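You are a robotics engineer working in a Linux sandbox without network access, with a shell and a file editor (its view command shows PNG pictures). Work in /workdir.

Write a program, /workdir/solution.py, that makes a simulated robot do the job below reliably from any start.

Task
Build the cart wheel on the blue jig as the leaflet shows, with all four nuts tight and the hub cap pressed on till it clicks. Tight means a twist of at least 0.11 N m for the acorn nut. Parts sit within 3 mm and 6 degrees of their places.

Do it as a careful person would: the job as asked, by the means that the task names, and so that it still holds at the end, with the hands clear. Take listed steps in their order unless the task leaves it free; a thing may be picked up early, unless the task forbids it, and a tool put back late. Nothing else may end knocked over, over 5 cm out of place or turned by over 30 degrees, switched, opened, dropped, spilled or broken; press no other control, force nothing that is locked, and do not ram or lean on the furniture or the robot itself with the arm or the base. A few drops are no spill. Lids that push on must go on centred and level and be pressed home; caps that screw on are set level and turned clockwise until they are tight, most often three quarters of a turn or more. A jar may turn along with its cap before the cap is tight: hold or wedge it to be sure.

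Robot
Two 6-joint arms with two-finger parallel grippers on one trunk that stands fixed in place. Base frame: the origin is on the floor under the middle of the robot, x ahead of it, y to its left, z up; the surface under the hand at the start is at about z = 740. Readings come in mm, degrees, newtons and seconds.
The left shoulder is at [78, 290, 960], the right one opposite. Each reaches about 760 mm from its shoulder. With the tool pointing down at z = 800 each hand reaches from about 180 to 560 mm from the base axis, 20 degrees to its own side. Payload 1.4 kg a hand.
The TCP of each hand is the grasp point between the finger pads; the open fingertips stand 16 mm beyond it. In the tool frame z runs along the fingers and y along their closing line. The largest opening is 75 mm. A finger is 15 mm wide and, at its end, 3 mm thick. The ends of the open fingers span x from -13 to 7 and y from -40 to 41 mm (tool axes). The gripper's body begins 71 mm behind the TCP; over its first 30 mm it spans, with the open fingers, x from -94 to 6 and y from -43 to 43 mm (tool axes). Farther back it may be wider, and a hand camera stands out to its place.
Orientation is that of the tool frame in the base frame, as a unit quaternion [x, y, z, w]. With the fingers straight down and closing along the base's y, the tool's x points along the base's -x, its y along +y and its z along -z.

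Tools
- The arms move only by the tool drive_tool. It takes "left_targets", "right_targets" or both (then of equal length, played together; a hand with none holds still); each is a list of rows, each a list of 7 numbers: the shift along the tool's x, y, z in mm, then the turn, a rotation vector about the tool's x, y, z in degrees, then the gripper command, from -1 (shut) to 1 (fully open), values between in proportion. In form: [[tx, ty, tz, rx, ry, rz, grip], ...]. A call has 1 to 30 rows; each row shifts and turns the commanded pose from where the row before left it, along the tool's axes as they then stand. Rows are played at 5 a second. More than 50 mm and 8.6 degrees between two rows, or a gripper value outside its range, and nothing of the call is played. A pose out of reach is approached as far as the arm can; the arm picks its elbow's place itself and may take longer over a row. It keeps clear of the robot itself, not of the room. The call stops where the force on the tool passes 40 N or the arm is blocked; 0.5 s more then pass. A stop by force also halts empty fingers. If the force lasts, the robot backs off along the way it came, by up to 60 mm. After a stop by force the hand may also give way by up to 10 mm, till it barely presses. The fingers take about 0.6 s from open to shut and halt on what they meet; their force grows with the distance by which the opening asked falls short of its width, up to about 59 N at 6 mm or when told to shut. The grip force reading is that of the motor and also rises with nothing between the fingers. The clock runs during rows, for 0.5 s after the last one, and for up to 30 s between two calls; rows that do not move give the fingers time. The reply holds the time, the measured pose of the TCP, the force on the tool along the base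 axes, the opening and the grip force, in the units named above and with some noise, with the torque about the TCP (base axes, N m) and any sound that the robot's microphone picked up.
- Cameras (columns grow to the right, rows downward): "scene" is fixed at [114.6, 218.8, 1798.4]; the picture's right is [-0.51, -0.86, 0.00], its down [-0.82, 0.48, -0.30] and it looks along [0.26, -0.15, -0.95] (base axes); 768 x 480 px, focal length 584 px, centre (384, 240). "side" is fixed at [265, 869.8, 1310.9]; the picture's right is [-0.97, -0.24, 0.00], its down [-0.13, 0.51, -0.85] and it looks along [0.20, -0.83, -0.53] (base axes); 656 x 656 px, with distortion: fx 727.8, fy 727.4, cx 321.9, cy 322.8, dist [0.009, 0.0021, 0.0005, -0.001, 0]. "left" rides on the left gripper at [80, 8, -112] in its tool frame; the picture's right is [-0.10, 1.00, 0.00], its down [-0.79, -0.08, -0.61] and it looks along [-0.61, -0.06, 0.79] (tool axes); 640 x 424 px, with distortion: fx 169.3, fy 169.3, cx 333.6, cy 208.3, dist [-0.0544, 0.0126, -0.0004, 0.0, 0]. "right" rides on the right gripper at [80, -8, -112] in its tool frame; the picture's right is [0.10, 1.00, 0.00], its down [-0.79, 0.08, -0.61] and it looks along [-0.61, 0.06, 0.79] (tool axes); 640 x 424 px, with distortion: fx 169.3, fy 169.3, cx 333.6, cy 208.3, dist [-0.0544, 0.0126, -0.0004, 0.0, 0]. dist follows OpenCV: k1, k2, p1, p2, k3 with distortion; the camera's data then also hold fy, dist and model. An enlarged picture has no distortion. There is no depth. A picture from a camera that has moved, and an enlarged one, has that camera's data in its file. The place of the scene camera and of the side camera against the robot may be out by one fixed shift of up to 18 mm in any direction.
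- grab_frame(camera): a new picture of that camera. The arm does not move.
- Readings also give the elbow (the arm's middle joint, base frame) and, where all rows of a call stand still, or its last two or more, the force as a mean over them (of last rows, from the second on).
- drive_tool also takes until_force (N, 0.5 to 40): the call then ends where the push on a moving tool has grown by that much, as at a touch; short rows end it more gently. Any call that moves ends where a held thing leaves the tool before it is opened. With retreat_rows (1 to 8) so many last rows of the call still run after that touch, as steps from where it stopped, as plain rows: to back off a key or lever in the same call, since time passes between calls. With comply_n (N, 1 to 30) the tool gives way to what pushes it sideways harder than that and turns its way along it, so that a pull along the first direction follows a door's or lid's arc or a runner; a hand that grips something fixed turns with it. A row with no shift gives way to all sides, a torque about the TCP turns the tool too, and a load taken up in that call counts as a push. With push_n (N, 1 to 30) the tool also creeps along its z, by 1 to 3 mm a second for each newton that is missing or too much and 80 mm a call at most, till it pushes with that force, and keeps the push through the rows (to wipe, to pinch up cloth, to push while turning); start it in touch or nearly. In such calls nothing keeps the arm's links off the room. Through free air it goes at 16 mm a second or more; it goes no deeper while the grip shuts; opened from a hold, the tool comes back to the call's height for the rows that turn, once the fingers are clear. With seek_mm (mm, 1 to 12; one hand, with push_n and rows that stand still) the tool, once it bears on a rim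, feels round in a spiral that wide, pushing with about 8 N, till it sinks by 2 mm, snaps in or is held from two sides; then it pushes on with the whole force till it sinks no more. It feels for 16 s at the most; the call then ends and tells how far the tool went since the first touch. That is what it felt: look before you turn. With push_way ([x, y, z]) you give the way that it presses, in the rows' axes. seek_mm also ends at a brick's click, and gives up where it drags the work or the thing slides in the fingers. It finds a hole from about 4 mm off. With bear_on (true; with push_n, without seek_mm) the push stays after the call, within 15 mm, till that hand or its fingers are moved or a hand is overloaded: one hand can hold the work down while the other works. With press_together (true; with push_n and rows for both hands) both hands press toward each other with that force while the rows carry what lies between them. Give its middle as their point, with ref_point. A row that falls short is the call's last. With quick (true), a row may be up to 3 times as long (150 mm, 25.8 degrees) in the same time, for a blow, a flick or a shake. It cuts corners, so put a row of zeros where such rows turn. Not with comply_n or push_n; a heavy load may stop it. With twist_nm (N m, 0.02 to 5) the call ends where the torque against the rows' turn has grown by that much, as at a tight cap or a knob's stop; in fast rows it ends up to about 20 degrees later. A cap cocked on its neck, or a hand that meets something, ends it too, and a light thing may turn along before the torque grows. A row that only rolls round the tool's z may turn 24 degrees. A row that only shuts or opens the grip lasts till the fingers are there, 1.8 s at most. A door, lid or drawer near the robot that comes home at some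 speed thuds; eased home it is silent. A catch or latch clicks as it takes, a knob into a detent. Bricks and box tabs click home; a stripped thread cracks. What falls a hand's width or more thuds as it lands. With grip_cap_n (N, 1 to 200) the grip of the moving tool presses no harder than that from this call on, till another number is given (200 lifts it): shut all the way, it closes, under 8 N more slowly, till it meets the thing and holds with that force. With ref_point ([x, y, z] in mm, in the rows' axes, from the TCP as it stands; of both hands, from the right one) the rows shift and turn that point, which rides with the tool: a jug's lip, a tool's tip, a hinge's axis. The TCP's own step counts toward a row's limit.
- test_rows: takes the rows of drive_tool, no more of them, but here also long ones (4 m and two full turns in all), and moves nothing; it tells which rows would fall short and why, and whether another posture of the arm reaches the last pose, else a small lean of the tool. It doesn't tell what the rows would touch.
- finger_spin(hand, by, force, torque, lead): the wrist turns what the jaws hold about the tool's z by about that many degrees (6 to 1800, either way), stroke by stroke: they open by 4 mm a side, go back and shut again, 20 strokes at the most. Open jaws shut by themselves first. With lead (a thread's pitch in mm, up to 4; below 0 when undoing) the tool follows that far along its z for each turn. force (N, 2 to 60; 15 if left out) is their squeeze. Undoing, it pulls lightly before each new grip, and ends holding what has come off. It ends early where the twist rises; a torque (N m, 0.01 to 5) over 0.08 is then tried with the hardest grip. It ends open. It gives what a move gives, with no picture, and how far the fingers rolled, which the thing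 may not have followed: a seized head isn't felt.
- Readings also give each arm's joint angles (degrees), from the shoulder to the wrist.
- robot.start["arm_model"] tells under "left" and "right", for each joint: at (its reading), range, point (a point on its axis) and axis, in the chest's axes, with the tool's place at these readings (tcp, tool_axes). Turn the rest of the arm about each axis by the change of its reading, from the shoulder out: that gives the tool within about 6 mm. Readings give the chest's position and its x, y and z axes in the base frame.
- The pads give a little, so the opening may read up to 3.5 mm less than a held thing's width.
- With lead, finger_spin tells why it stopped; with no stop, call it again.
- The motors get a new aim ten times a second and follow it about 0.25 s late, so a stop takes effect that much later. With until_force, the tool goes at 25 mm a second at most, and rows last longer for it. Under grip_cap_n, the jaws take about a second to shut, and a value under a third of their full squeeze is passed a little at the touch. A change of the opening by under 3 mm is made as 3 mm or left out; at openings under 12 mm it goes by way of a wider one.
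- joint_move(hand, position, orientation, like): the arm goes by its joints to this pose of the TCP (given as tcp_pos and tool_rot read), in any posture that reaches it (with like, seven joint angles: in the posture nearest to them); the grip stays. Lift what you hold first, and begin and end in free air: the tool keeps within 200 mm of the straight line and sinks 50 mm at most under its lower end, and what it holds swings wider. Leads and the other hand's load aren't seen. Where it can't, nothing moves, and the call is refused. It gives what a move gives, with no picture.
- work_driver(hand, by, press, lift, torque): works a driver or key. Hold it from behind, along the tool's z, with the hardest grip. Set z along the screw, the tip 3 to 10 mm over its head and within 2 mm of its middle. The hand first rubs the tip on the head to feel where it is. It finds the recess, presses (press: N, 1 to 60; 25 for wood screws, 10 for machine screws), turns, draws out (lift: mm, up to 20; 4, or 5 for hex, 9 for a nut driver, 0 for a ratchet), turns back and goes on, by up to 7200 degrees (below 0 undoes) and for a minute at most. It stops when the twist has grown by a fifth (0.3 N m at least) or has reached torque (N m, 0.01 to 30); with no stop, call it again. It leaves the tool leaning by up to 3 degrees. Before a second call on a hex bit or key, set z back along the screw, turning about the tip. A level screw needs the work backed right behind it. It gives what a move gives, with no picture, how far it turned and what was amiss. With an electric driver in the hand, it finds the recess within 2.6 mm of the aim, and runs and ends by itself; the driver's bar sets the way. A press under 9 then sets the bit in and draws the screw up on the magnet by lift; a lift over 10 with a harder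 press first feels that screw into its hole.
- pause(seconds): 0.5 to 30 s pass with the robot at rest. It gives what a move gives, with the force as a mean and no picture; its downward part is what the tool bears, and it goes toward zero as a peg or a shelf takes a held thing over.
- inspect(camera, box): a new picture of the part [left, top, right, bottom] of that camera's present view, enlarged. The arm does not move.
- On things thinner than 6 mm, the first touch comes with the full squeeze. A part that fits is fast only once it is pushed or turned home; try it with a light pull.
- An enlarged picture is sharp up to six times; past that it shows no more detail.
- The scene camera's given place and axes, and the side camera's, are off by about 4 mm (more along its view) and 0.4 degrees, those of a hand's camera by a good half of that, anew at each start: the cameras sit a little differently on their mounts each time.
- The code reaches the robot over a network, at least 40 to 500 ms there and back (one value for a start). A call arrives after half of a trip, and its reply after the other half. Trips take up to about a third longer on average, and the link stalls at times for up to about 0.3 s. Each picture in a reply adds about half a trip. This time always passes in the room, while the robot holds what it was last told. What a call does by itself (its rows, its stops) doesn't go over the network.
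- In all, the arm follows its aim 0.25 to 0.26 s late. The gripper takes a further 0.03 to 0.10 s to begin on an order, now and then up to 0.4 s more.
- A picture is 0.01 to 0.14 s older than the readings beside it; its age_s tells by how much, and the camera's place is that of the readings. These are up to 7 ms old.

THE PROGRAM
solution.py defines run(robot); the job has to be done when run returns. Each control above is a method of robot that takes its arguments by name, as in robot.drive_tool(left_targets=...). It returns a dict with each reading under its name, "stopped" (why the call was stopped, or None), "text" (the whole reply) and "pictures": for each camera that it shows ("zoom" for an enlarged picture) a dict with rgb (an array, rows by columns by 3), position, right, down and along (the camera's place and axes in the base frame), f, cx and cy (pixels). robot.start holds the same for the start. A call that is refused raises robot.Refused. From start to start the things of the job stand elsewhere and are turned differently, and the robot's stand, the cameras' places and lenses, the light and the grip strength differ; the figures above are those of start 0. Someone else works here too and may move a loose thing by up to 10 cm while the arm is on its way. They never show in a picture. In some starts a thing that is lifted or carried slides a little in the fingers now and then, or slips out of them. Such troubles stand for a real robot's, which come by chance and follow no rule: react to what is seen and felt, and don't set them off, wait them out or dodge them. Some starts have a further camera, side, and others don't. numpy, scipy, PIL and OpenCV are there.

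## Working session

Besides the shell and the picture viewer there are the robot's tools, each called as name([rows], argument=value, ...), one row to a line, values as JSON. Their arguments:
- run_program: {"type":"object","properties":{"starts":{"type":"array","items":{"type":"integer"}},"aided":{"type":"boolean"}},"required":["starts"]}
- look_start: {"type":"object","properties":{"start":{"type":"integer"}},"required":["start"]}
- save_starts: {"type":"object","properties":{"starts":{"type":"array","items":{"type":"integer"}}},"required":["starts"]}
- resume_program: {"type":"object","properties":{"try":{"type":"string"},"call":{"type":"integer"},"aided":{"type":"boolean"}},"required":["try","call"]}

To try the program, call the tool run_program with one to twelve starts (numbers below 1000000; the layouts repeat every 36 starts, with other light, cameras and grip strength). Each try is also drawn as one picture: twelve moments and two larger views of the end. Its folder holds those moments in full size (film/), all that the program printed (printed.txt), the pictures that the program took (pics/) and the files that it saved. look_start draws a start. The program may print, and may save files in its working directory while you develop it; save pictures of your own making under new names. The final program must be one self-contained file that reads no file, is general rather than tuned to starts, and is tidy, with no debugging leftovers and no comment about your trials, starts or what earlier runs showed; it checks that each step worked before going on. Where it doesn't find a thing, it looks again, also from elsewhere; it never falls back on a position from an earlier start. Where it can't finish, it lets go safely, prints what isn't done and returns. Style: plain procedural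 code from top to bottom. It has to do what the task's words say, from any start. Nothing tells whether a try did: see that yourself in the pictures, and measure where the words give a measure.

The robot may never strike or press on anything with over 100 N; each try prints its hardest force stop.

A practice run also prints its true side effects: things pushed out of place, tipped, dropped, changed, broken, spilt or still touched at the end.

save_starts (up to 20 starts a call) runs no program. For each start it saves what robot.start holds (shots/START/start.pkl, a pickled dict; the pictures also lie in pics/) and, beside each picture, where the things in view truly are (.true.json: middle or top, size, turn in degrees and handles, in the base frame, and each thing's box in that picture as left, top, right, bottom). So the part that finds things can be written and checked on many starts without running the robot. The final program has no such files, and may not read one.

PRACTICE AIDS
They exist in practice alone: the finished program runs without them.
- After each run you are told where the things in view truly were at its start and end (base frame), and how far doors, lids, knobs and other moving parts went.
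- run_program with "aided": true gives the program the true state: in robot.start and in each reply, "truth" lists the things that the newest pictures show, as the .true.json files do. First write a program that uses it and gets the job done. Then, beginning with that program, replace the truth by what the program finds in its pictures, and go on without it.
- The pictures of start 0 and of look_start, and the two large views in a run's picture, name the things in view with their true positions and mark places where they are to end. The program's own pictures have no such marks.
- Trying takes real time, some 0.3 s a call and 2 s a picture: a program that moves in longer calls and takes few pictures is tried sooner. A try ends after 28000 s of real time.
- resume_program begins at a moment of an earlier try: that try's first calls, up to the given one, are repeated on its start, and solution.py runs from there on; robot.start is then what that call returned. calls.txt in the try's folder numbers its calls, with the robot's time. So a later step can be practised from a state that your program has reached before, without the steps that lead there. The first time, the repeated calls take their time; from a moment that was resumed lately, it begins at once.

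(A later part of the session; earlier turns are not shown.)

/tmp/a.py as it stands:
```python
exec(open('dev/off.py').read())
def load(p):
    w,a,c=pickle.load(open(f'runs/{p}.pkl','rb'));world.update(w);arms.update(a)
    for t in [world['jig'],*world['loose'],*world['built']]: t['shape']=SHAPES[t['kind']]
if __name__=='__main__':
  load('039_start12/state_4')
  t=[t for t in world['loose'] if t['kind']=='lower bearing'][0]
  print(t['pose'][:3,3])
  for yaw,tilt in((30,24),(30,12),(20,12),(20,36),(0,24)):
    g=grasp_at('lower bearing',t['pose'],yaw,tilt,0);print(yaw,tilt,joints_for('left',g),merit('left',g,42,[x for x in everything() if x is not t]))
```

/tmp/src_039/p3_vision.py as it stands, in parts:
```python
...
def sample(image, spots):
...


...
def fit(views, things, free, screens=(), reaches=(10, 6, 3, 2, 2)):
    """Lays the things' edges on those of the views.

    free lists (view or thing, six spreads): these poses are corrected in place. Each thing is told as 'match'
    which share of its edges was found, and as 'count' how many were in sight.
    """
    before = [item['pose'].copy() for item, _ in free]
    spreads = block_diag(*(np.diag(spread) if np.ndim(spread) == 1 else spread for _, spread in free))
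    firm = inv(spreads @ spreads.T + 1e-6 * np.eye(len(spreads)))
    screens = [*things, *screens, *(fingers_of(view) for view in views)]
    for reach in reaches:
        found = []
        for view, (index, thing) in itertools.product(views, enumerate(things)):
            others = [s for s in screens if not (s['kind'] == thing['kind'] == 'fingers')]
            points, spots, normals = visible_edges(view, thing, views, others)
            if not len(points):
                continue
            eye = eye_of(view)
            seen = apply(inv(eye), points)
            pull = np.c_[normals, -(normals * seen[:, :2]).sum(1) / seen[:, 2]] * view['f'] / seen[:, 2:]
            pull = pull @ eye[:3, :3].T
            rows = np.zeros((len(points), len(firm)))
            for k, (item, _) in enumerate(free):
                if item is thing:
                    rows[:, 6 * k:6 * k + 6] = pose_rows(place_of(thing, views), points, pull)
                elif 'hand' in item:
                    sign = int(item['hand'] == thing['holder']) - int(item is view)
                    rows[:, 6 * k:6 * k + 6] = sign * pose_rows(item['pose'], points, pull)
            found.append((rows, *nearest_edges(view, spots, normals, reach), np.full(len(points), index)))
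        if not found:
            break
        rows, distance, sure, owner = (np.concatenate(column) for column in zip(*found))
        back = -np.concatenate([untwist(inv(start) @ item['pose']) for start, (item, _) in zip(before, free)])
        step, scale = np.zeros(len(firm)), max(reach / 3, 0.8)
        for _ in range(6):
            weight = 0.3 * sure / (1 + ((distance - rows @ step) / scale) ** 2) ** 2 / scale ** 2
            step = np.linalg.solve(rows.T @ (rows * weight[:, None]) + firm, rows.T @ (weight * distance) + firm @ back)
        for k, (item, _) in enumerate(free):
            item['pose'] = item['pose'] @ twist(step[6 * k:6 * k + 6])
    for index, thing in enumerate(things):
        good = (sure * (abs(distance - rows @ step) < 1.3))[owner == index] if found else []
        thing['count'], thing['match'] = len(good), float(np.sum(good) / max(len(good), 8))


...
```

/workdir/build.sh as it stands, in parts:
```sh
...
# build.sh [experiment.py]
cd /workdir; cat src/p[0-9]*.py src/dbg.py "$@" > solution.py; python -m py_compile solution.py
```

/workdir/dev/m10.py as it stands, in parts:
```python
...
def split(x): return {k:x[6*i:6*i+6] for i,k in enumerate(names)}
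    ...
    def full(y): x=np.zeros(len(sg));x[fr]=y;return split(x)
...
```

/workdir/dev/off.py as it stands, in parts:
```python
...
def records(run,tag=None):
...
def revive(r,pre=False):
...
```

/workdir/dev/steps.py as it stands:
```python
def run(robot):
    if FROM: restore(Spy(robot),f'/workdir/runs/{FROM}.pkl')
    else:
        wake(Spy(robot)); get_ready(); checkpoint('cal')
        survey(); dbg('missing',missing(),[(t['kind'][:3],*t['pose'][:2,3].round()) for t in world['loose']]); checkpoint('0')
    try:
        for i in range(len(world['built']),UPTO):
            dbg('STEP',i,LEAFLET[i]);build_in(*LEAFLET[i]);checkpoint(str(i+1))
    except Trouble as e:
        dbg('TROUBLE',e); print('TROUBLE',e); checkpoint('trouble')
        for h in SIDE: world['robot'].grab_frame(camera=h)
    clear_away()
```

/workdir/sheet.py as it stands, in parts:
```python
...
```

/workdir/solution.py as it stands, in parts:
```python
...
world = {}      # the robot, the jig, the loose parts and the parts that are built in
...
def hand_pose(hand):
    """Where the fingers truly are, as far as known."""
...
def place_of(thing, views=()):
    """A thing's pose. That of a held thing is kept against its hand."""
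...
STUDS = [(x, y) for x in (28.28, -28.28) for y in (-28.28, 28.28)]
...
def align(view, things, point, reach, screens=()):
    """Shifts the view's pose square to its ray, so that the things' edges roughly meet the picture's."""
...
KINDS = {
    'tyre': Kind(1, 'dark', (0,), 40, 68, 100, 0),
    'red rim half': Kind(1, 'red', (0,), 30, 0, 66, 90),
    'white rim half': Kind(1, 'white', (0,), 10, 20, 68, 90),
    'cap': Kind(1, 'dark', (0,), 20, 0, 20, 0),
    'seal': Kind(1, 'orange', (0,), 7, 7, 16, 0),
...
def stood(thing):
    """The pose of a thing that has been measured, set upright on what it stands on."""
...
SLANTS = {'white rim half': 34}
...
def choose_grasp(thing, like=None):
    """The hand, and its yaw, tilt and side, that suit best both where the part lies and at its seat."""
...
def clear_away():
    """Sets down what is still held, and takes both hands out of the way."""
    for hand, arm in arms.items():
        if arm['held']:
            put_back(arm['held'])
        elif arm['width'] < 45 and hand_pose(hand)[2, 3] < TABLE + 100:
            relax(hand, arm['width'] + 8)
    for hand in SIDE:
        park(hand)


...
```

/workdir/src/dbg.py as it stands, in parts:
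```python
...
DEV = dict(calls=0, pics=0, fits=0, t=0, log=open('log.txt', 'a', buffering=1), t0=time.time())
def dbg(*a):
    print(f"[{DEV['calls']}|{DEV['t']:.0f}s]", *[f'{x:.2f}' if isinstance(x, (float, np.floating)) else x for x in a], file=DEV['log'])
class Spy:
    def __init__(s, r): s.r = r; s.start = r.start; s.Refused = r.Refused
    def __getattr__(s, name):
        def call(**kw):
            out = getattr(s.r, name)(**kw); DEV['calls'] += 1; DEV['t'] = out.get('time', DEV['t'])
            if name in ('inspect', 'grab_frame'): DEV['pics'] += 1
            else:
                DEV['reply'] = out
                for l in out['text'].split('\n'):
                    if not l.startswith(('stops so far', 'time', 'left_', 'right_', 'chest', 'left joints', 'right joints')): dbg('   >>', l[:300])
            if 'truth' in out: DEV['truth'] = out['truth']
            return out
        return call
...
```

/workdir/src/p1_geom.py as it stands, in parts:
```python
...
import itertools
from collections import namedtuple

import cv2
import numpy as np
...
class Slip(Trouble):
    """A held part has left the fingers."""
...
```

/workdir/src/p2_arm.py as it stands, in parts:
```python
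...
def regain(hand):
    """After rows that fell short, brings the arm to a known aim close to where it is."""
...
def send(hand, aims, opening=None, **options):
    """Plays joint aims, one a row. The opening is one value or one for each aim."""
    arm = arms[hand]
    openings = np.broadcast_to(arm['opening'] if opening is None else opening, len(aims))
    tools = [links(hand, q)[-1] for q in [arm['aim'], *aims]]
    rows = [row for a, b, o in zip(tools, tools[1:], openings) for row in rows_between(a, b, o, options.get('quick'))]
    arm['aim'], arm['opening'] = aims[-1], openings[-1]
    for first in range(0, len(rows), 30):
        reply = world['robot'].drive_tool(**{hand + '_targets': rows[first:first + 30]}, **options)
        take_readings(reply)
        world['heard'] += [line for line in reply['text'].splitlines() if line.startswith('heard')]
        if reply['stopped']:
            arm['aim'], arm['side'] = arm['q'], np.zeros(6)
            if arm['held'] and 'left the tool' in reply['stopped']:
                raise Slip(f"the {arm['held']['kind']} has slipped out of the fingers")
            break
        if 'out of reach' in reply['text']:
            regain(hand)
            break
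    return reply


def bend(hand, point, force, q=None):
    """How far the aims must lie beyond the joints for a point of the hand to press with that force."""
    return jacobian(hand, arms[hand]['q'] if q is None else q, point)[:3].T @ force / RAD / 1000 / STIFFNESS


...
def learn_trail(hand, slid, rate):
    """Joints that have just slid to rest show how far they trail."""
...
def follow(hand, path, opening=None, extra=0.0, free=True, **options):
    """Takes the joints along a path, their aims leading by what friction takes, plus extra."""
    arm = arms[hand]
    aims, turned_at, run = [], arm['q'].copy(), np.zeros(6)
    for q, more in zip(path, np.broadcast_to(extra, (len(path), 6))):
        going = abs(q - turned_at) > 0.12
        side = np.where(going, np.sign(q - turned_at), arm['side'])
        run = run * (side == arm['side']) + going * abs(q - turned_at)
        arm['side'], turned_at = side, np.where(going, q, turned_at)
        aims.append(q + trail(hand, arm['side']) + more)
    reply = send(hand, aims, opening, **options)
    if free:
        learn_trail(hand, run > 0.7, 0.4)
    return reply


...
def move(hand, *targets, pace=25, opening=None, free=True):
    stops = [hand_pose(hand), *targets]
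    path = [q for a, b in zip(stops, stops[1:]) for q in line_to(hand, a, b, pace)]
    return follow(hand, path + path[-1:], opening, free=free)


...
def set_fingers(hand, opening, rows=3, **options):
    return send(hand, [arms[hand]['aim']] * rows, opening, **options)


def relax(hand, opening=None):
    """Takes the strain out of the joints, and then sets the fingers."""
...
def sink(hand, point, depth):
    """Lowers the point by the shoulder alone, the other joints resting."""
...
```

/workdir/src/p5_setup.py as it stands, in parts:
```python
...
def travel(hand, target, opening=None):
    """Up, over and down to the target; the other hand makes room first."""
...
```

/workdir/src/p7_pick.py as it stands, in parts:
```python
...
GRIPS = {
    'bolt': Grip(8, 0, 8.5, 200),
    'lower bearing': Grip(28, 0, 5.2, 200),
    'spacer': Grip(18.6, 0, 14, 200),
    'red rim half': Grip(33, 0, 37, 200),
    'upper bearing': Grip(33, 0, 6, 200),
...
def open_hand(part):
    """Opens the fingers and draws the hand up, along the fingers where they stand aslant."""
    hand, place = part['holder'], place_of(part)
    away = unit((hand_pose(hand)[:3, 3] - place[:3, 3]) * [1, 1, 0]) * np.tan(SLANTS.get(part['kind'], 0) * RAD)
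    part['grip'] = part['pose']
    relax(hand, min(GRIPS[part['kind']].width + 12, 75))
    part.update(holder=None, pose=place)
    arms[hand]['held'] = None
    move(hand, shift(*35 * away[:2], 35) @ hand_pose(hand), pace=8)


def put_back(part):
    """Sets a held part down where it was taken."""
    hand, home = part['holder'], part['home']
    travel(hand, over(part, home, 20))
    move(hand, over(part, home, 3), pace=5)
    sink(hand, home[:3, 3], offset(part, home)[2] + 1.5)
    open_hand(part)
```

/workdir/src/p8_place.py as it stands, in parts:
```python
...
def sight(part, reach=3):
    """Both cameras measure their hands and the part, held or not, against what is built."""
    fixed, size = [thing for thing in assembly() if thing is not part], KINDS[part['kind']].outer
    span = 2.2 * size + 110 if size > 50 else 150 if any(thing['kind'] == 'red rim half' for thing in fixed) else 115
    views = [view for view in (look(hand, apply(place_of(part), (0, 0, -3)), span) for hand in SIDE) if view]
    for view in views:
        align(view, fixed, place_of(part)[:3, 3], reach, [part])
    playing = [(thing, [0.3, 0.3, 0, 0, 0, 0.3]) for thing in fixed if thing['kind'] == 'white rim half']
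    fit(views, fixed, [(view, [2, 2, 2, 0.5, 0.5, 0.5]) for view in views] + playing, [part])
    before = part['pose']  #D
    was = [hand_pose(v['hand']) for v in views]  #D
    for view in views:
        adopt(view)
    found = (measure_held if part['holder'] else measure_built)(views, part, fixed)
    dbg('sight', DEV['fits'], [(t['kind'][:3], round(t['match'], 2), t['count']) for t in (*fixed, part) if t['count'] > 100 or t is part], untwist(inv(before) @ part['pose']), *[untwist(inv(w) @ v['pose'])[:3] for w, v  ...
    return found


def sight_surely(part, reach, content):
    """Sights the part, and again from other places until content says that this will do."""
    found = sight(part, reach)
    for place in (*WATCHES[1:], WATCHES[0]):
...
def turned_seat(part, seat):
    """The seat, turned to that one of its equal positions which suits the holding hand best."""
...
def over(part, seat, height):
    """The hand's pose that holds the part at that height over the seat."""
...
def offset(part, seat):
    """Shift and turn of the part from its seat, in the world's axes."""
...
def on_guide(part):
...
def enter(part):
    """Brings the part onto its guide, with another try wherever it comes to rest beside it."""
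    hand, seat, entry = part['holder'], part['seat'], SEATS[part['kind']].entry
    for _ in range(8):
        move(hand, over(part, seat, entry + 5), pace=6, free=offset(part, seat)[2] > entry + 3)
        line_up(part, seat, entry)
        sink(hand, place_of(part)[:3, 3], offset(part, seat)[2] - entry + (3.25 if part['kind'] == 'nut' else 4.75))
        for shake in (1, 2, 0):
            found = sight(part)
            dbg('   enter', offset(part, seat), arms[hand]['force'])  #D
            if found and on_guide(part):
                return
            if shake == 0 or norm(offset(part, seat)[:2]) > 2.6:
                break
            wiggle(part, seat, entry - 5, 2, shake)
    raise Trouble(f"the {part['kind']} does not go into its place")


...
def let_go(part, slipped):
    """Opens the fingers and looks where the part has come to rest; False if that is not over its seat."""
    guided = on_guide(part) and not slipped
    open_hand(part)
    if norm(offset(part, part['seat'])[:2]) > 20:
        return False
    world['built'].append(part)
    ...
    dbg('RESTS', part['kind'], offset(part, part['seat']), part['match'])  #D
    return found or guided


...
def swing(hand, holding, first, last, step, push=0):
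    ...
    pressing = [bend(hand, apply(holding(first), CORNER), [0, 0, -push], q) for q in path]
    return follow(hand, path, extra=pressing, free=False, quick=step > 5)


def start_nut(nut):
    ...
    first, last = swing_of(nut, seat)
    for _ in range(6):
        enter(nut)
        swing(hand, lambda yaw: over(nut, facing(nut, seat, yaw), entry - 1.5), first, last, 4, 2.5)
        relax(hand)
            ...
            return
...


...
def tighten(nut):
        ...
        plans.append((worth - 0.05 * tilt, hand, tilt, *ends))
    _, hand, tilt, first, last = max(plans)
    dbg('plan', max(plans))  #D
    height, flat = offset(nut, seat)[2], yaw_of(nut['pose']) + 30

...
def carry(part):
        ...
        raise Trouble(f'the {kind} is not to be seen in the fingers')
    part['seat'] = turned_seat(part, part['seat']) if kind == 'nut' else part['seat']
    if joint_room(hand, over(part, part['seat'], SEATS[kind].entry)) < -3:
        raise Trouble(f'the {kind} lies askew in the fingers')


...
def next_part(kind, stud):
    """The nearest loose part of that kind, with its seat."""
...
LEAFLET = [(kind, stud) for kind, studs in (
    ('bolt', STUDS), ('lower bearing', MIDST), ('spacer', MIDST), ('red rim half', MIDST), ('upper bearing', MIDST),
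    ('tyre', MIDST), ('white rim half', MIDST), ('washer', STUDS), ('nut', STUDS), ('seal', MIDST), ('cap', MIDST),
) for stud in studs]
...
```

```bash
cd /workdir && python - <<'E'
def sub(f,a,b,n=1):
    s=open(f).read(); assert s.count(a)>=1,(f,a); assert n==0 or s.count(a)==n,(f,a,s.count(a)); open(f,'w').write(s.replace(a,b))
sub('src/p1_geom.py','from collections import namedtuple\n','from collections import namedtuple\nfrom contextlib import suppress\n')
sub('src/p7_pick.py',"""    travel(hand, over(part, home, 20))
    move(hand, over(part, home, 3), pace=5)
    sink(hand, home[:3, 3], offset(part, home)[2] + 1.5)
""","""    with suppress(Slip):
        travel(hand, over(part, home, 20))
        move(hand, over(part, home, 3), pace=5)
        sink(hand, home[:3, 3], offset(part, home)[2] + 1.5)
""")
sub('src/p2_arm.py',"""            arm['aim'], arm['side'] = arm['q'], np.zeros(6)
            if arm['held'] and 'left the tool' in reply['stopped']:
                raise Slip(f"the {arm['held']['kind']} has slipped out of the fingers")
            break
        if 'out of reach' in reply['text']:
            regain(hand)
            break
    return reply
""","""            arm['aim'], arm['side'] = arm['q'], np.zeros(6)
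            break
        if 'out of reach' in reply['text']:
            regain(hand)
            break
    held = arm['held']
    if held and ('left the tool' in str(reply['stopped']) or arm['width'] < GRIPS[held['kind']].width - 5):
        raise Slip(f"the {held['kind']} has slipped out of the fingers")
""")
s=open('src/p2_arm.py').read()
s=s.replace("    reply = send(hand, aims, opening, **options)\n","    send(hand, aims, opening, **options)\n").replace("        learn_trail(hand, run > 0.7, 0.4)\n    return reply\n","        learn_trail(hand, run > 0.7, 0.4)\n").replace("    return follow(hand, path + path[-1:]","    follow(hand, path + path[-1:]").replace("    return send(hand, [arms","    send(hand, [arms")
open('src/p2_arm.py','w').write(s)
f='src/p8_place.py'
sub(f,"    return follow(hand, path, extra","    follow(hand, path, extra")
sub(f,"    part['seat'] = turned_seat(part, part['seat']) if kind == 'nut' else part['seat']\n","")
sub(f,"""    guided = on_guide(part) and not slipped
""","""    guided = on_guide(part)
""")
sub(f,"    return found or guided\n","    return part['match'] > 0.6 if slipped else found or guided\n")
sub(f,"    _, hand, tilt, first, last = max(plans)\n","    _, hand, tilt, first, last = max(plans)\n    nut['hand'] = hand\n")
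sub('src/p7_pick.py',"""    relax(hand, min(GRIPS[part['kind']].width + 12, 75))
""","""    with suppress(Slip):
        relax(hand, GRIPS[part['kind']].width + 12)
""")
E
./st 15 028_start8/state_14
```

```text
call 709
```

resume_program(try="028_start8", call=709)

```text
start 8: the program ran to its end; ended at 3583 s after 2474 calls; force stops 0; side effects: none; picture: runs/041_start8/film.png
truly, at the start (base frame, mm): 
truly, at the end (base frame, mm): red rim half middle [505.0, 26.0, 790.0], turned -102.0 degrees; white rim half middle [607.0, -214.0, 748.0], turned -84.0 degrees; ribbed cart tire middle [505.0, 26.0, 788.0], turned -88.0 degrees; flanged bearing middle [510.0, 25.0, 760.0], turned -153.0 degrees; flanged bearing middle [526.0, 50.0, 806.0], turned -130.0 degrees; brass spacer middle [510.0, 25.0, 780.0], turned -102.0 degrees; orange dust seal middle [355.0, -344.0, 744.0], turned -58.0 degrees; rim bolt middle [539.0, 53.0, 788.0], turned -30.0 degrees; yellow zinc washer middle [623.0, 328.0, 749.0], turned -102.0 degrees; rim bolt middle [491.0, 53.0, 785.0], turned -82.0 degrees; yellow zinc washer middle [690.0, 326.0, 741.0], turned 154.0 degrees; rim bolt middle [539.0, -3.0, 788.0], turned -90.0 degrees; yellow zinc washer middle [602.0, 263.0, 741.0], turned -100.0 degrees; rim bolt middle [485.0, 20.0, 758.0], turned -15.0 degrees; yellow zinc washer middle [610.0, 199.0, 749.0], turned -120.0 degrees; acorn nut middle [411.0, -379.0, 751.0], turned 7.0 degrees
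the nut does not go into its place
the nut does not go into its place
the nut does not go into its place
the nut does not go into its place
the nut does not go into its place
the nut does not go into its place
a nut does not catch its thread
the nut does not go into its place
TROUBLE the nut does not get onto its seat
```

```bash
cd /workdir; head -30 runs/041_start8/log.txt | cut -c1-220; head -5 runs/041_start8/calls.txt | cut -c1-200; sed -n '705,712p' runs/041_start8/calls.txt | cut -c1-200; wc -l runs/028_start8/calls.txt runs/038_start8/calls.txt;  sed -n '705,712p' runs/028_start8/calls.txt | cut -c1-200; head -3 runs/038_start8/log.txt | cut -c1-200; head -3 runs/028_start8/log.txt | cut -c1-200; grep CHECKP runs/028_start8/log.txt
```

```text
[709|0s] STEP 14 ('nut', (28.28, -28.28))
[709|0s] grasp nut (np.float64(0.046591158132068156), 'right', np.float64(-16.23337386140038), 42, 0)
[711|949s] find_again nut 0.84 100 [-1.62  0.4  -1.07 -0.5   0.22  1.45]
[711|949s] grasp nut (np.float64(0.16708359374923143), 'right', np.float64(-14.782955935968062), 42, 0)
[714|952s] find_again nut 0.61 128 [ 0.38  0.24  0.37 -0.25  0.12  5.93]
[719|957s] find_again nut 0.77 133 [ 1.53 -0.08 -1.08 -0.7   0.41 -5.24]
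[722|961s] at grasp [ 0.31  0.09 -0.04  0.32  1.37  0.02]
[723|963s] closed 13.00 [ 0.38 -0.23 -0.06  0.28  1.39  0.04] [ 1.1 -2.2  0. ]
[725|965s] in hand 13.00 0.70 78 [-0.21  0.03 -0.99 -0.21 -0.15 -1.8 ] [-0.4 -0.3 -4.6]
[729|975s] sight 8 [('upp', 0.25, 165), ('whi', 0.12, 280), ('nut', 0.57, 68)] [ 0.24 -0.1  -0.04  0.38  0.68  0.08] [3.98 1.82 5.94] [ 6.79 -6.27  3.02]
[732|978s] sight 11 [('upp', 0.22, 126), ('whi', 0.17, 294), ('nut', 0.58, 32)] [-1.47  0.82  0.23  0.25  0.45  0.14] [-1.45 -1.04 -1.94] [ 1.73 -0.56  2.75]
[735|982s]    line 3 -11.78 [ -5.86  -0.95 -13.78  -1.02   2.56  -0.01]
[737|982s] sight 14 [('upp', 0.26, 109), ('whi', 0.17, 312), ('nut', 0.47, 38)] [ 0.52 -0.28 -0.17  0.22  0.41 -0.6 ] [-0.4  -0.4   0.07] [-0.2  -2.26 -0.13]
[740|986s]    line 3 -9.85 [ -4.    -1.48 -11.85  -1.97   3.14   0.01]
[742|986s] sight 17 [('upp', 0.25, 123), ('whi', 0.15, 314), ('nut', 0.37, 51)] [-0. -0.  0. -0. -0. -0.] [ 0.14 -0.94 -0.18] [ 0.04 -0.43 -0.37]
[744|989s]    line 2 -9.29 [ -3.41  -1.81 -11.29  -2.14   3.05   0.01]
[746|989s] sight 20 [('upp', 0.3, 118), ('whi', 0.15, 318), ('nut', 0.37, 50)] [-0. -0.  0. -0. -0. -0.] [-0.06 -0.49 -1.09] [0.23 1.33 0.27]
[746|989s]    line 0 -9.60 [ -4.72  -1.84 -11.6   -2.34   3.16   0.02]
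[749|992s] sight 23 [('upp', 0.26, 120), ('whi', 0.19, 307), ('nut', 0.49, 44)] [ 0.27 -0.17 -0.03 -0.08 -0.21  1.17] [-0.35  0.66 -0.38] [ 0.04 -1.21  0.99]
[749|992s]    enter [-5.56 -1.81 -3.78 -2.19  3.31  1.46] [-4.  -1.2  0.7]
[752|995s] sight 26 [('upp', 0.29, 121), ('whi', 0.17, 305), ('nut', 0.61, 32)] [-2.62  1.48  0.62  0.17  0.28  1.01] [-0.23  0.27 -0.4 ] [-0.36  1.19 -0.59]
[755|999s]    line 3 -4.13 [-2.26 -0.97 -6.13  1.89  0.39  0.01]
[757|999s] sight 29 [('upp', 0.3, 124), ('whi', 0.16, 300), ('nut', 0.6, 48)] [-1.59  0.91  0.5  -0.38 -0.71  0.36] [-0.51  0.25 -0.23] [-0.56 -0.14  0.9 ]
[760|1003s]    line 3 -6.04 [-3.13 -0.21 -8.04  1.09  0.7  -0.  ]
[762|1003s] sight 32 [('upp', 0.3, 119), ('whi', 0.17, 314), ('nut', 0.56, 37)] [ 1.96 -1.18 -0.2  -0.49 -0.8  -0.9 ] [ 0.1   0.26 -0.85] [ 1.15  0.83 -1.14]
[764|1007s]    line 2 -6.45 [-2.55 -1.11 -8.45  1.76  0.24  0.01]
[766|1007s] sight 35 [('upp', 0.29, 119), ('whi', 0.19, 312), ('nut', 0.54, 41)] [ 1.33 -0.78 -0.81  0.76  1.3  -1.49] [-0.32 -0.26 -0.06] [ 0.86 -0.26  0.23]
[766|1007s]    line 0 -7.99 [-1.81  0.21 -9.99  0.25  0.16 -0.  ]
[769|1010s] sight 38 [('upp', 0.32, 123), ('whi', 0.18, 304), ('nut', 0.54, 27)] [-1.46  0.77  0.19  0.25  0.43  0.66] [ 0.08  0.14 -0.03] [ 1.18 -0.12  0.98]
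[769|1010s]    enter [-3.89 -2.6  -2.57 -0.25  0.24  0.83] [-5.9 -1.1  1. ]
1 2.5 s drive_tool
2 4.5 s drive_tool
3 4.7 s inspect
4 6.9 s drive_tool
5 9.0 s drive_tool
705 939.2 s inspect
706 941.8 s drive_tool
707 943.8 s drive_tool
708 944.0 s inspect
709 944.3 s inspect
710 949.0 s drive_tool
711 949.2 s inspect
712 951.2 s drive_tool
  709 runs/028_start8/calls.txt
 1044 runs/038_start8/calls.txt
 1753 total
705 930.4 s inspect
706 932.9 s drive_tool
707 935.0 s drive_tool
708 935.2 s inspect
709 935.4 s inspect
[709|0s] STEP 14 ('nut', (28.28, -28.28))
[709|0s] grasp nut (np.float64(0.046591158132068156), 'right', np.float64(-16.23337386140038), 42, 0)
[711|940s] find_again nut 0.87 102 [-1.5   0.16 -1.32 -0.76  0.13  1.67]
[536|0s] STEP 10 ('washer', (28.28, -28.28))
[536|0s] grasp washer (np.float64(-4.47771012332721), 'left', np.int64(-5), 42, 0)
[539|733s] find_again washer 0.90 71 [ 2.62 -1.43 -2.55  0.21 -0.12 -0.  ]
[602|804s] CHECKPOINT 11 real 110 cpu 5
[633|842s] CHECKPOINT 12 real 184 cpu 8
[675|892s] CHECKPOINT 13 real 283 cpu 13
[709|935s] CHECKPOINT 14 real 371 cpu 17
```

View /workdir/runs/041_start8/film.png

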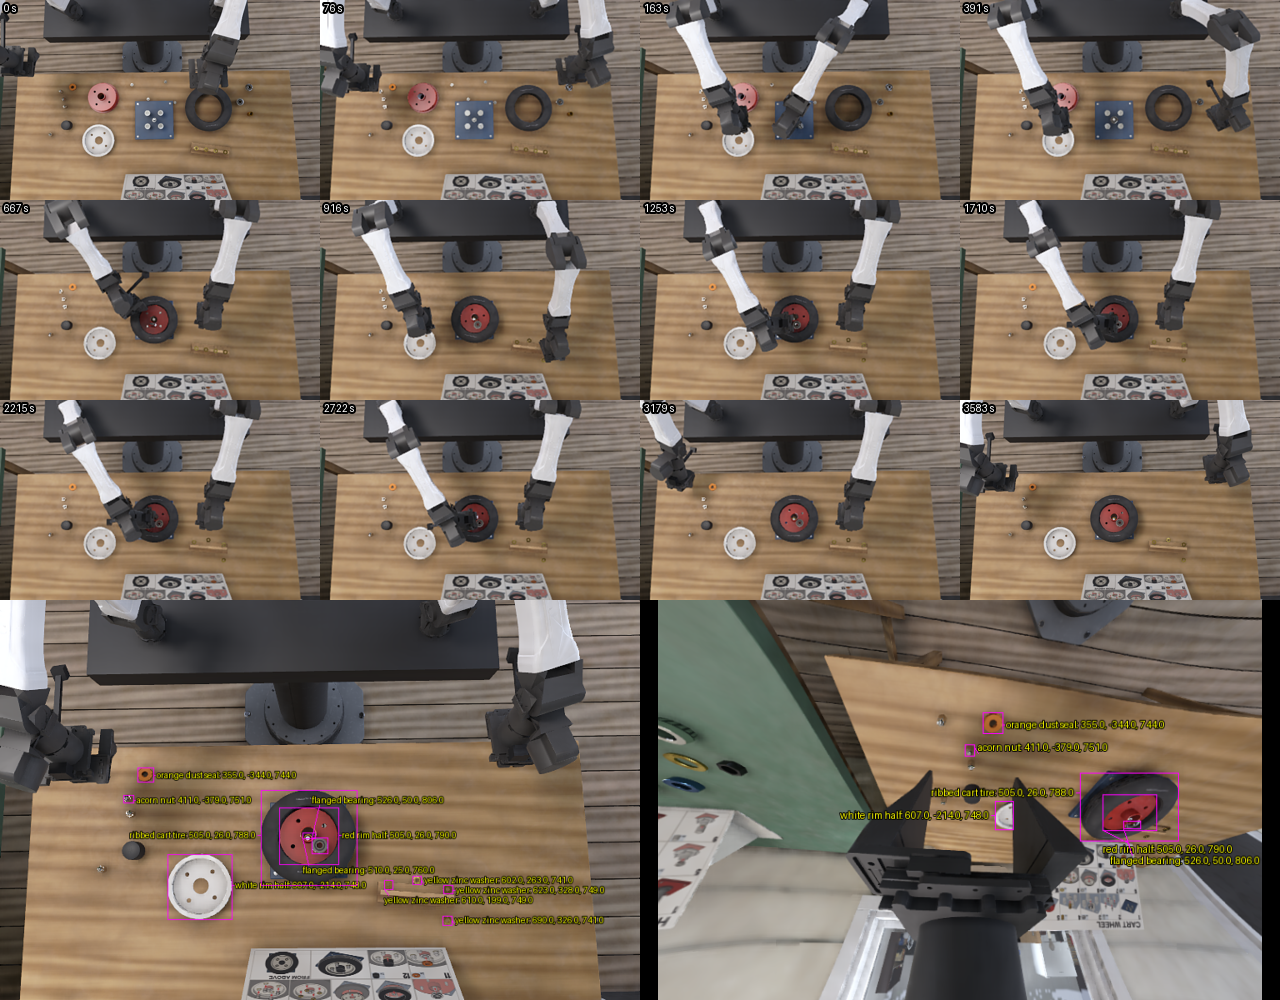

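```bash
cd /workdir && paste runs/028_start8/calls.txt <(head -709 runs/041_start8/calls.txt) | awk '{d=$6-$2; if ((d-p)>0.15||(p-d)>0.15) print $1,$2,$6,$4; p=d}' | head -20; for r in runs/0[123]*_start8; do echo $r $(head -1 $r/log.txt | cut -c1-12) $(wc -l < $r/calls.txt); done | tail -24 | tr '\n' ';'
cat > /tmp/d.py <<'E'
exec(open('dev/off.py').read())
import collections
D=collections.defaultdict(list)
for run in ['039_start0','039_start1','039_start3','039_start6','039_start7','038_start8','037_start8','041_start8']:
    for r in records(run,'fit'):
        nv=len(r['views'])
        if r['n']>=1 and r['things'][0]['kind']=='jig' and len(r['things'])>r['n']:
            T=r['things'][:r['n']];c=sum(t['count'] for t in T)
            D[run[:3],r['things'][r['n']]['kind']].append(sum(t['count']*t['match'] for t in T)/c)
    records.cache_clear()
for k,v in D.items(): print(k,len(v),np.percentile(v,[0,2,50,100]))
E
python /tmp/d.py
```

```text
269 339.1 339.3 drive_tool
298 384.9 385.2 drive_tool
307 400.8 400.8 drive_tool
365 471.4 471.4 drive_tool
456 598.0 598.0 drive_tool
491 640.7 640.7 drive_tool
547 742.0 741.7 drive_tool
630 840.1 844.4 drive_tool
650 865.0 869.3 drive_tool
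653 872.7 876.9 drive_tool
672 890.1 898.9 drive_tool
runs/012_start8 [3|4s] finge 294;runs/013_start8 [3|4s] finge 142;runs/017_start8 [105|0s] STE 436;runs/018_start8 [244|0s] gra 290;runs/019_start8 [244|0s] STE 422;runs/020_start8 [375|0s] STE 592;runs/021_start8 [474|0s] STE 508;runs/022_start8 [474|0s] STE 494;runs/023_start8 [474|0s] gra 578;runs/024_start8 [474|0s] gra 521;runs/025_start8 [474|0s] gra 537;runs/026_start8 [474|0s] STE 687;runs/027_start8 [536|0s] STE 708;runs/028_start8 [536|0s] STE 709;runs/029_start8 [106|128s] t 177;runs/030_start8 [709|0s] gra 744;runs/031_start8 [735|974s] s 840;runs/032_start8 [843|1075s] 935;runs/033_start8 [938|1218s] 1124;runs/034_start8 [1128|1595s] 1141;runs/035_start8 [709|0s] STE 886;runs/036_start8 [709|0s] gra 830;runs/037_start8 [833|1083s] 874;runs/038_start8 [709|0s] STE 1044;('039', 'bolt') 146 [0.8  0.82 0.88 0.96]
('039', 'lower bearing') 34 [0.54 0.59 0.85 0.9 ]
('039', 'spacer') 35 [0.75 0.75 0.81 0.88]
('039', 'red rim half') 52 [0.62 0.64 0.87 0.94]
('039', 'upper bearing') 53 [0.79 0.8  0.85 0.89]
('039', 'tyre') 39 [0.8  0.81 0.86 0.91]
('039', 'white rim half') 33 [0.75 0.75 0.8  0.9 ]
('039', 'washer') 135 [0.61 0.73 0.84 0.9 ]
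('038', 'nut') 32 [0.62 0.64 0.75 0.84]
('037', 'cap') 6 [0.87 0.87 0.89 0.91]
('041', 'nut') 579 [0.14 0.15 0.19 0.24]
```

```bash
cd /workdir && python - <<'E'
def sub(f,a,b,n=1):
    s=open(f).read(); assert s.count(a)>=1,(f,a); assert n==0 or s.count(a)==n,(f,a,s.count(a)); open(f,'w').write(s.replace(a,b))
f='src/p3_vision.py'
sub(f,"""Each thing is told as 'match'
    which share of its edges was found, and as 'count' how many were in sight.""","""Each thing and each view is told
    as 'match' which share of its edges was found, and as 'count' how many were in sight.""")
sub(f,"        for view, (index, thing) in itertools.product(views, enumerate(things)):\n","        for view, thing in itertools.product(views, things):\n")
sub(f,"np.full(len(points), index)))","np.tile([id(view), id(thing)], (len(points), 1))))")
sub(f,"rows, distance, sure, owner = ","rows, distance, sure, owners = ")
sub(f,"""    for index, thing in enumerate(things):
        good = (sure * (abs(distance - rows @ step) < 1.3))[owner == index] if found else []
        thing['count'], thing['match'] = len(good), float(np.sum(good) / max(len(good), 8))
""","""    for item in (*views, *things):
        good = (sure * (abs(distance - rows @ step) < 1.3))[(owners == id(item)).any(1)] if found else []
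        item['count'], item['match'] = len(good), float(np.sum(good) / max(len(good), 8))
""")
E
cat > /tmp/d.py <<'E'
exec(open('dev/off.py').read())
import collections,random
random.seed(1)
D=collections.defaultdict(list)
for run in ['039_start0','039_start1','039_start3','039_start6','039_start7','038_start8','037_start8']:
    R=[r for r in records(run,'fit') if r['n']>=1 and r['things'][0]['kind']=='jig' and len(r['things'])>r['n']]
    for r in random.sample(R,min(len(R),45)):
        V,T=revive(r)
        fit(V,T[:r['n']],[(V[0],[.01]*6)],T[r['n']:],reaches=(2,))
        for v in V:
            D[T[r['n']]['kind']].append((v['match'],v['count']))
            if v['match']<.6: print(run,r['id'],v['hand'],T[r['n']]['kind'],round(v['match'],2),v['count'])
    records.cache_clear()
for k,v in D.items(): v=np.array(v);print(k,len(v),np.percentile(v[:,0],[0,2,50,100]),np.percentile(v[:,1],[0,50]))
E
python /tmp/d.py
```

```text
039_start0 280 left lower bearing 0.47 469
039_start7 311 right red rim half 0.26 79
039_start7 305 right red rim half 0.26 83
038_start8 76 left nut 0.57 463
038_start8 62 right nut 0.58 436
038_start8 78 left nut 0.57 473
bolt 126 [0.75 0.79 0.87 0.98] [ 47. 312.]
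white rim half 40 [0.7  0.73 0.82 0.92] [140. 178.]
washer 104 [0.62 0.66 0.84 0.91] [226.  358.5]
lower bearing 26 [0.47 0.6  0.85 0.92] [234. 325.]
upper bearing 48 [0.72 0.72 0.84 0.93] [214. 247.]
red rim half 40 [0.26 0.26 0.88 0.95] [ 37. 133.]
spacer 22 [0.72 0.73 0.78 0.84] [296. 388.]
tyre 44 [0.78 0.79 0.87 0.93] [146. 190.]
nut 64 [0.57 0.58 0.76 0.89] [295.  380.5]
cap 12 [0.85 0.85 0.9  0.92] [307. 316.]
```

```bash
cd /workdir && python - <<'E'
def sub(f,a,b,n=1):
    s=open(f).read(); assert s.count(a)>=1,(f,a); assert n==0 or s.count(a)==n,(f,a,s.count(a)); open(f,'w').write(s.replace(a,b))
f='src/p8_place.py'
sub(f,"""    for view in views:
        align(view, fixed, place_of(part)[:3, 3], reach, [part])
    playing = [(thing, [0.3, 0.3, 0, 0, 0, 0.3]) for thing in fixed if thing['kind'] == 'white rim half']
    fit(views, fixed, [(view, [2, 2, 2, 0.5, 0.5, 0.5]) for view in views] + playing, [part])
""","""    playing = [(thing, [0.3, 0.3, 0, 0, 0, 0.3]) for thing in fixed if thing['kind'] == 'white rim half']
    unsure, part['match'] = views, 0
    for wide in (reach, 14):
        for view in unsure:
            view['pose'] = hand_pose(view['hand'])
            align(view, fixed, place_of(part)[:3, 3], wide, [part])
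        if unsure:
            fit(views, fixed, [(view, [2, 2, 2, 0.5, 0.5, 0.5]) for view in views] + playing, [part])
            unsure = [view for view in views if view['match'] <= 0.42]
    if unsure: dbg('UNSURE', [(v['hand'], v['match'], v['count']) for v in views])  #D
    views = [view for view in views if view['match'] > 0.42]
    if not views:
        return False
""")
sub(f,"""    for _ in range(8):
        move(hand, over(part, seat, entry + 5)""","""    for _ in range(6):
        move(hand, over(part, seat, entry + 5)""")
sub(f,"""    for _ in range(8):
        part = part or""","""    for _ in range(7):
        part = part or""")
f='src/dbg.py'
sub(f,"            out = getattr(s.r, name)(**kw);","""            if DEV['t'] > DEV.get('limit', 1e9): DEV['limit'] = 1e9; raise Abort()
            out = getattr(s.r, name)(**kw);""")
sub(f,"class Spy:","class Abort(Exception): pass\nclass Spy:")
f='dev/steps.py'
sub(f,"            dbg('STEP',i,LEAFLET[i]);","            DEV['limit']=DEV['t']+(650 if LEAFLET[i][0]=='nut' else 450) if DEV['t'] else 1e9\n            dbg('STEP',i,LEAFLET[i]);")
sub(f,"except Trouble as e:","except (Trouble,Abort) as e:\n        DEV['limit']=1e9")
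sub(f,"print('TROUBLE',e)","print('TROUBLE',i,repr(e))")
E
./st 20; cat > /tmp/e2.py <<'E'
# offline smoke test of the planning code on a saved state
import sys;exec(open('/tmp/a.py').read().split("if __name__")[0])
for s in (9,2,12):
    load(f'039_start{s}/state_0');world['rail']=None
    for k in ('bolt','lower bearing','washer','nut','cap'):
        t0=time.time();p=next_part(k,STUDS[0] if KINDS[k].count>1 else (0,0));
        p['pose']=stood(p);choose_grasp(p)
E
python /tmp/e2.py; python - <<'E'
import ast,builtins
src=open('/workdir/solution.py').read();t=ast.parse(src)
g=set(dir(builtins))
for n in ast.walk(t):
    if isinstance(n,(ast.FunctionDef,ast.ClassDef)): g.add(n.name)
    elif isinstance(n,ast.Name) and isinstance(n.ctx,ast.Store): g.add(n.id)
    elif isinstance(n,ast.arg): g.add(n.arg)
    elif isinstance(n,ast.alias): g.add((n.asname or n.name).split('.')[0])
    elif isinstance(n,ast.ExceptHandler) and n.name: g.add(n.name)
print({n.id for n in ast.walk(t) if isinstance(n,ast.Name)}-g)
import symtable
top=symtable.symtable(src,'s','exec');G={s.get_name() for s in top.get_symbols() if s.is_assigned() or s.is_imported() or s.is_namespace()}|set(dir(builtins))
def walk(tb):
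    for s in tb.get_symbols():
        if s.is_global() and s.get_name() not in G: print('undefined',tb.get_name(),s.get_name())
    for c in tb.get_children(): walk(c)
walk(top)
E
```

```text
grasp bolt (np.float64(-2.3361773415568017), 'right', np.int64(50), 30, 0)
grasp lower bearing (np.float64(-7.215737254693251), 'left', np.int64(30), 24, 0)
grasp washer (np.float64(-2.229048187152583), 'left', np.float64(18.248215462149403), 30, 0)
grasp nut (np.float64(-0.6258123787624748), 'right', np.float64(-36.09236235491371), 30, 0)
grasp cap (np.float64(-2.2105515226493386), 'right', np.int64(-5), 42, 0)
grasp bolt (np.float64(-2.495826651030004), 'left', np.int64(-40), 30, 0)
grasp lower bearing (np.float64(-6.917217751214865), 'left', np.int64(25), 24, 0)
grasp washer (np.float64(-2.265885235140067), 'left', np.float64(17.951031729352223), 30, 0)
grasp nut (np.float64(-0.0070799316406833235), 'right', np.float64(-31.51719701200959), 42, 0)
grasp cap (np.float64(-2.201810189525607), 'right', np.int64(0), 42, 0)
grasp bolt (np.float64(-2.439505053550825), 'left', np.int64(-35), 30, 0)
grasp lower bearing (np.float64(-6.656500604117455), 'left', np.int64(30), 24, 0)
grasp washer (np.float64(-1.6251725785581441), 'left', np.float64(3.9940579748063385), 30, 0)
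grasp nut (np.float64(1.1420492751849944), 'right', np.float64(14.347640488253198), 42, 0)
grasp cap (np.float64(-1.259228261865382), 'right', np.int64(0), 24, 0)
set()
```

```bash
cd /workdir && cat > dev/lint.py <<'E'
import builtins,symtable
src=open('/workdir/solution.py').read()
top=symtable.symtable(src,'s','exec');G={s.get_name() for s in top.get_symbols() if s.is_assigned() or s.is_imported() or s.is_namespace()}|set(dir(builtins))
used=set()
def walk(tb):
    for s in tb.get_symbols():
        if s.is_global() and s.get_name() not in G: print('undefined',tb.get_name(),s.get_name())
        if s.is_referenced() and (s.is_global() or tb is top): used.add(s.get_name())
        if tb is not top and tb.get_type()=='function' and s.is_local() and not s.is_referenced() and s.get_name()!='_' and not any(s.get_name() in [x.get_name() for x in c.get_symbols() if x.is_free()] for c in tb.get_children()): print('unused',tb.get_name(),s.get_name())
    for c in tb.get_children(): walk(c)
walk(top);print('unused globals',G-used-set(dir(builtins)))
E
python - <<'E'
f='/workdir/src/p2_arm.py';s=open(f).read()
a=s.index("    held = arm['held']\n    if held and ('left");b=s.index('def bend(')
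s=s[:a]+'''    if arm['held']:
        kind = arm['held']['kind']
        if 'left the tool' in str(reply['stopped']) or arm['width'] < GRIPS[kind].width - (8 if kind in SLANTS else 5):
            raise Slip(f'the {kind} has slipped out of the fingers')


'''+s[b:]
open(f,'w').write(s)
E
./st 20; python dev/lint.py
```

```text
unused rows_between opening
unused line_to hand
unused move pace
unused sink first
unused sink step
unused genexpr .0
unused genexpr .0
unused genexpr .0
unused genexpr .0
unused genexpr .0
unused genexpr .0
unused moved x
unused moved y
unused genexpr .0
unused genexpr .0
unused genexpr .0
unused both_fingers points
unused both_fingers width
unused genexpr .0
unused within_reach point
unused within_reach yaw
unused genexpr .0
unused blue_patch areas
unused genexpr .0
unused silhouette_mask outer
unused candidates feet
unused candidates face
unused genexpr .0
unused missing have
unused genexpr .0
unused forget thing
unused genexpr .0
unused genexpr .0
unused genexpr .0
unused genexpr .0
unused grasp_yaws at
unused choose_grasp width
unused choose_grasp around
unused genexpr .0
unused genexpr .0
unused genexpr .0
unused genexpr .0
unused genexpr .0
unused genexpr .0
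unused genexpr .0
unused swing_of nut
unused swing_of seat
unused swing_of others
unused wiggle shake
unused wiggle middle
unused genexpr .0
unused genexpr .0
unused swing holding
unused swing push
unused tighten others
unused genexpr .0
unused fit i
unused globals {'run', 'level_grid', 'lean_of', 'os'}
```

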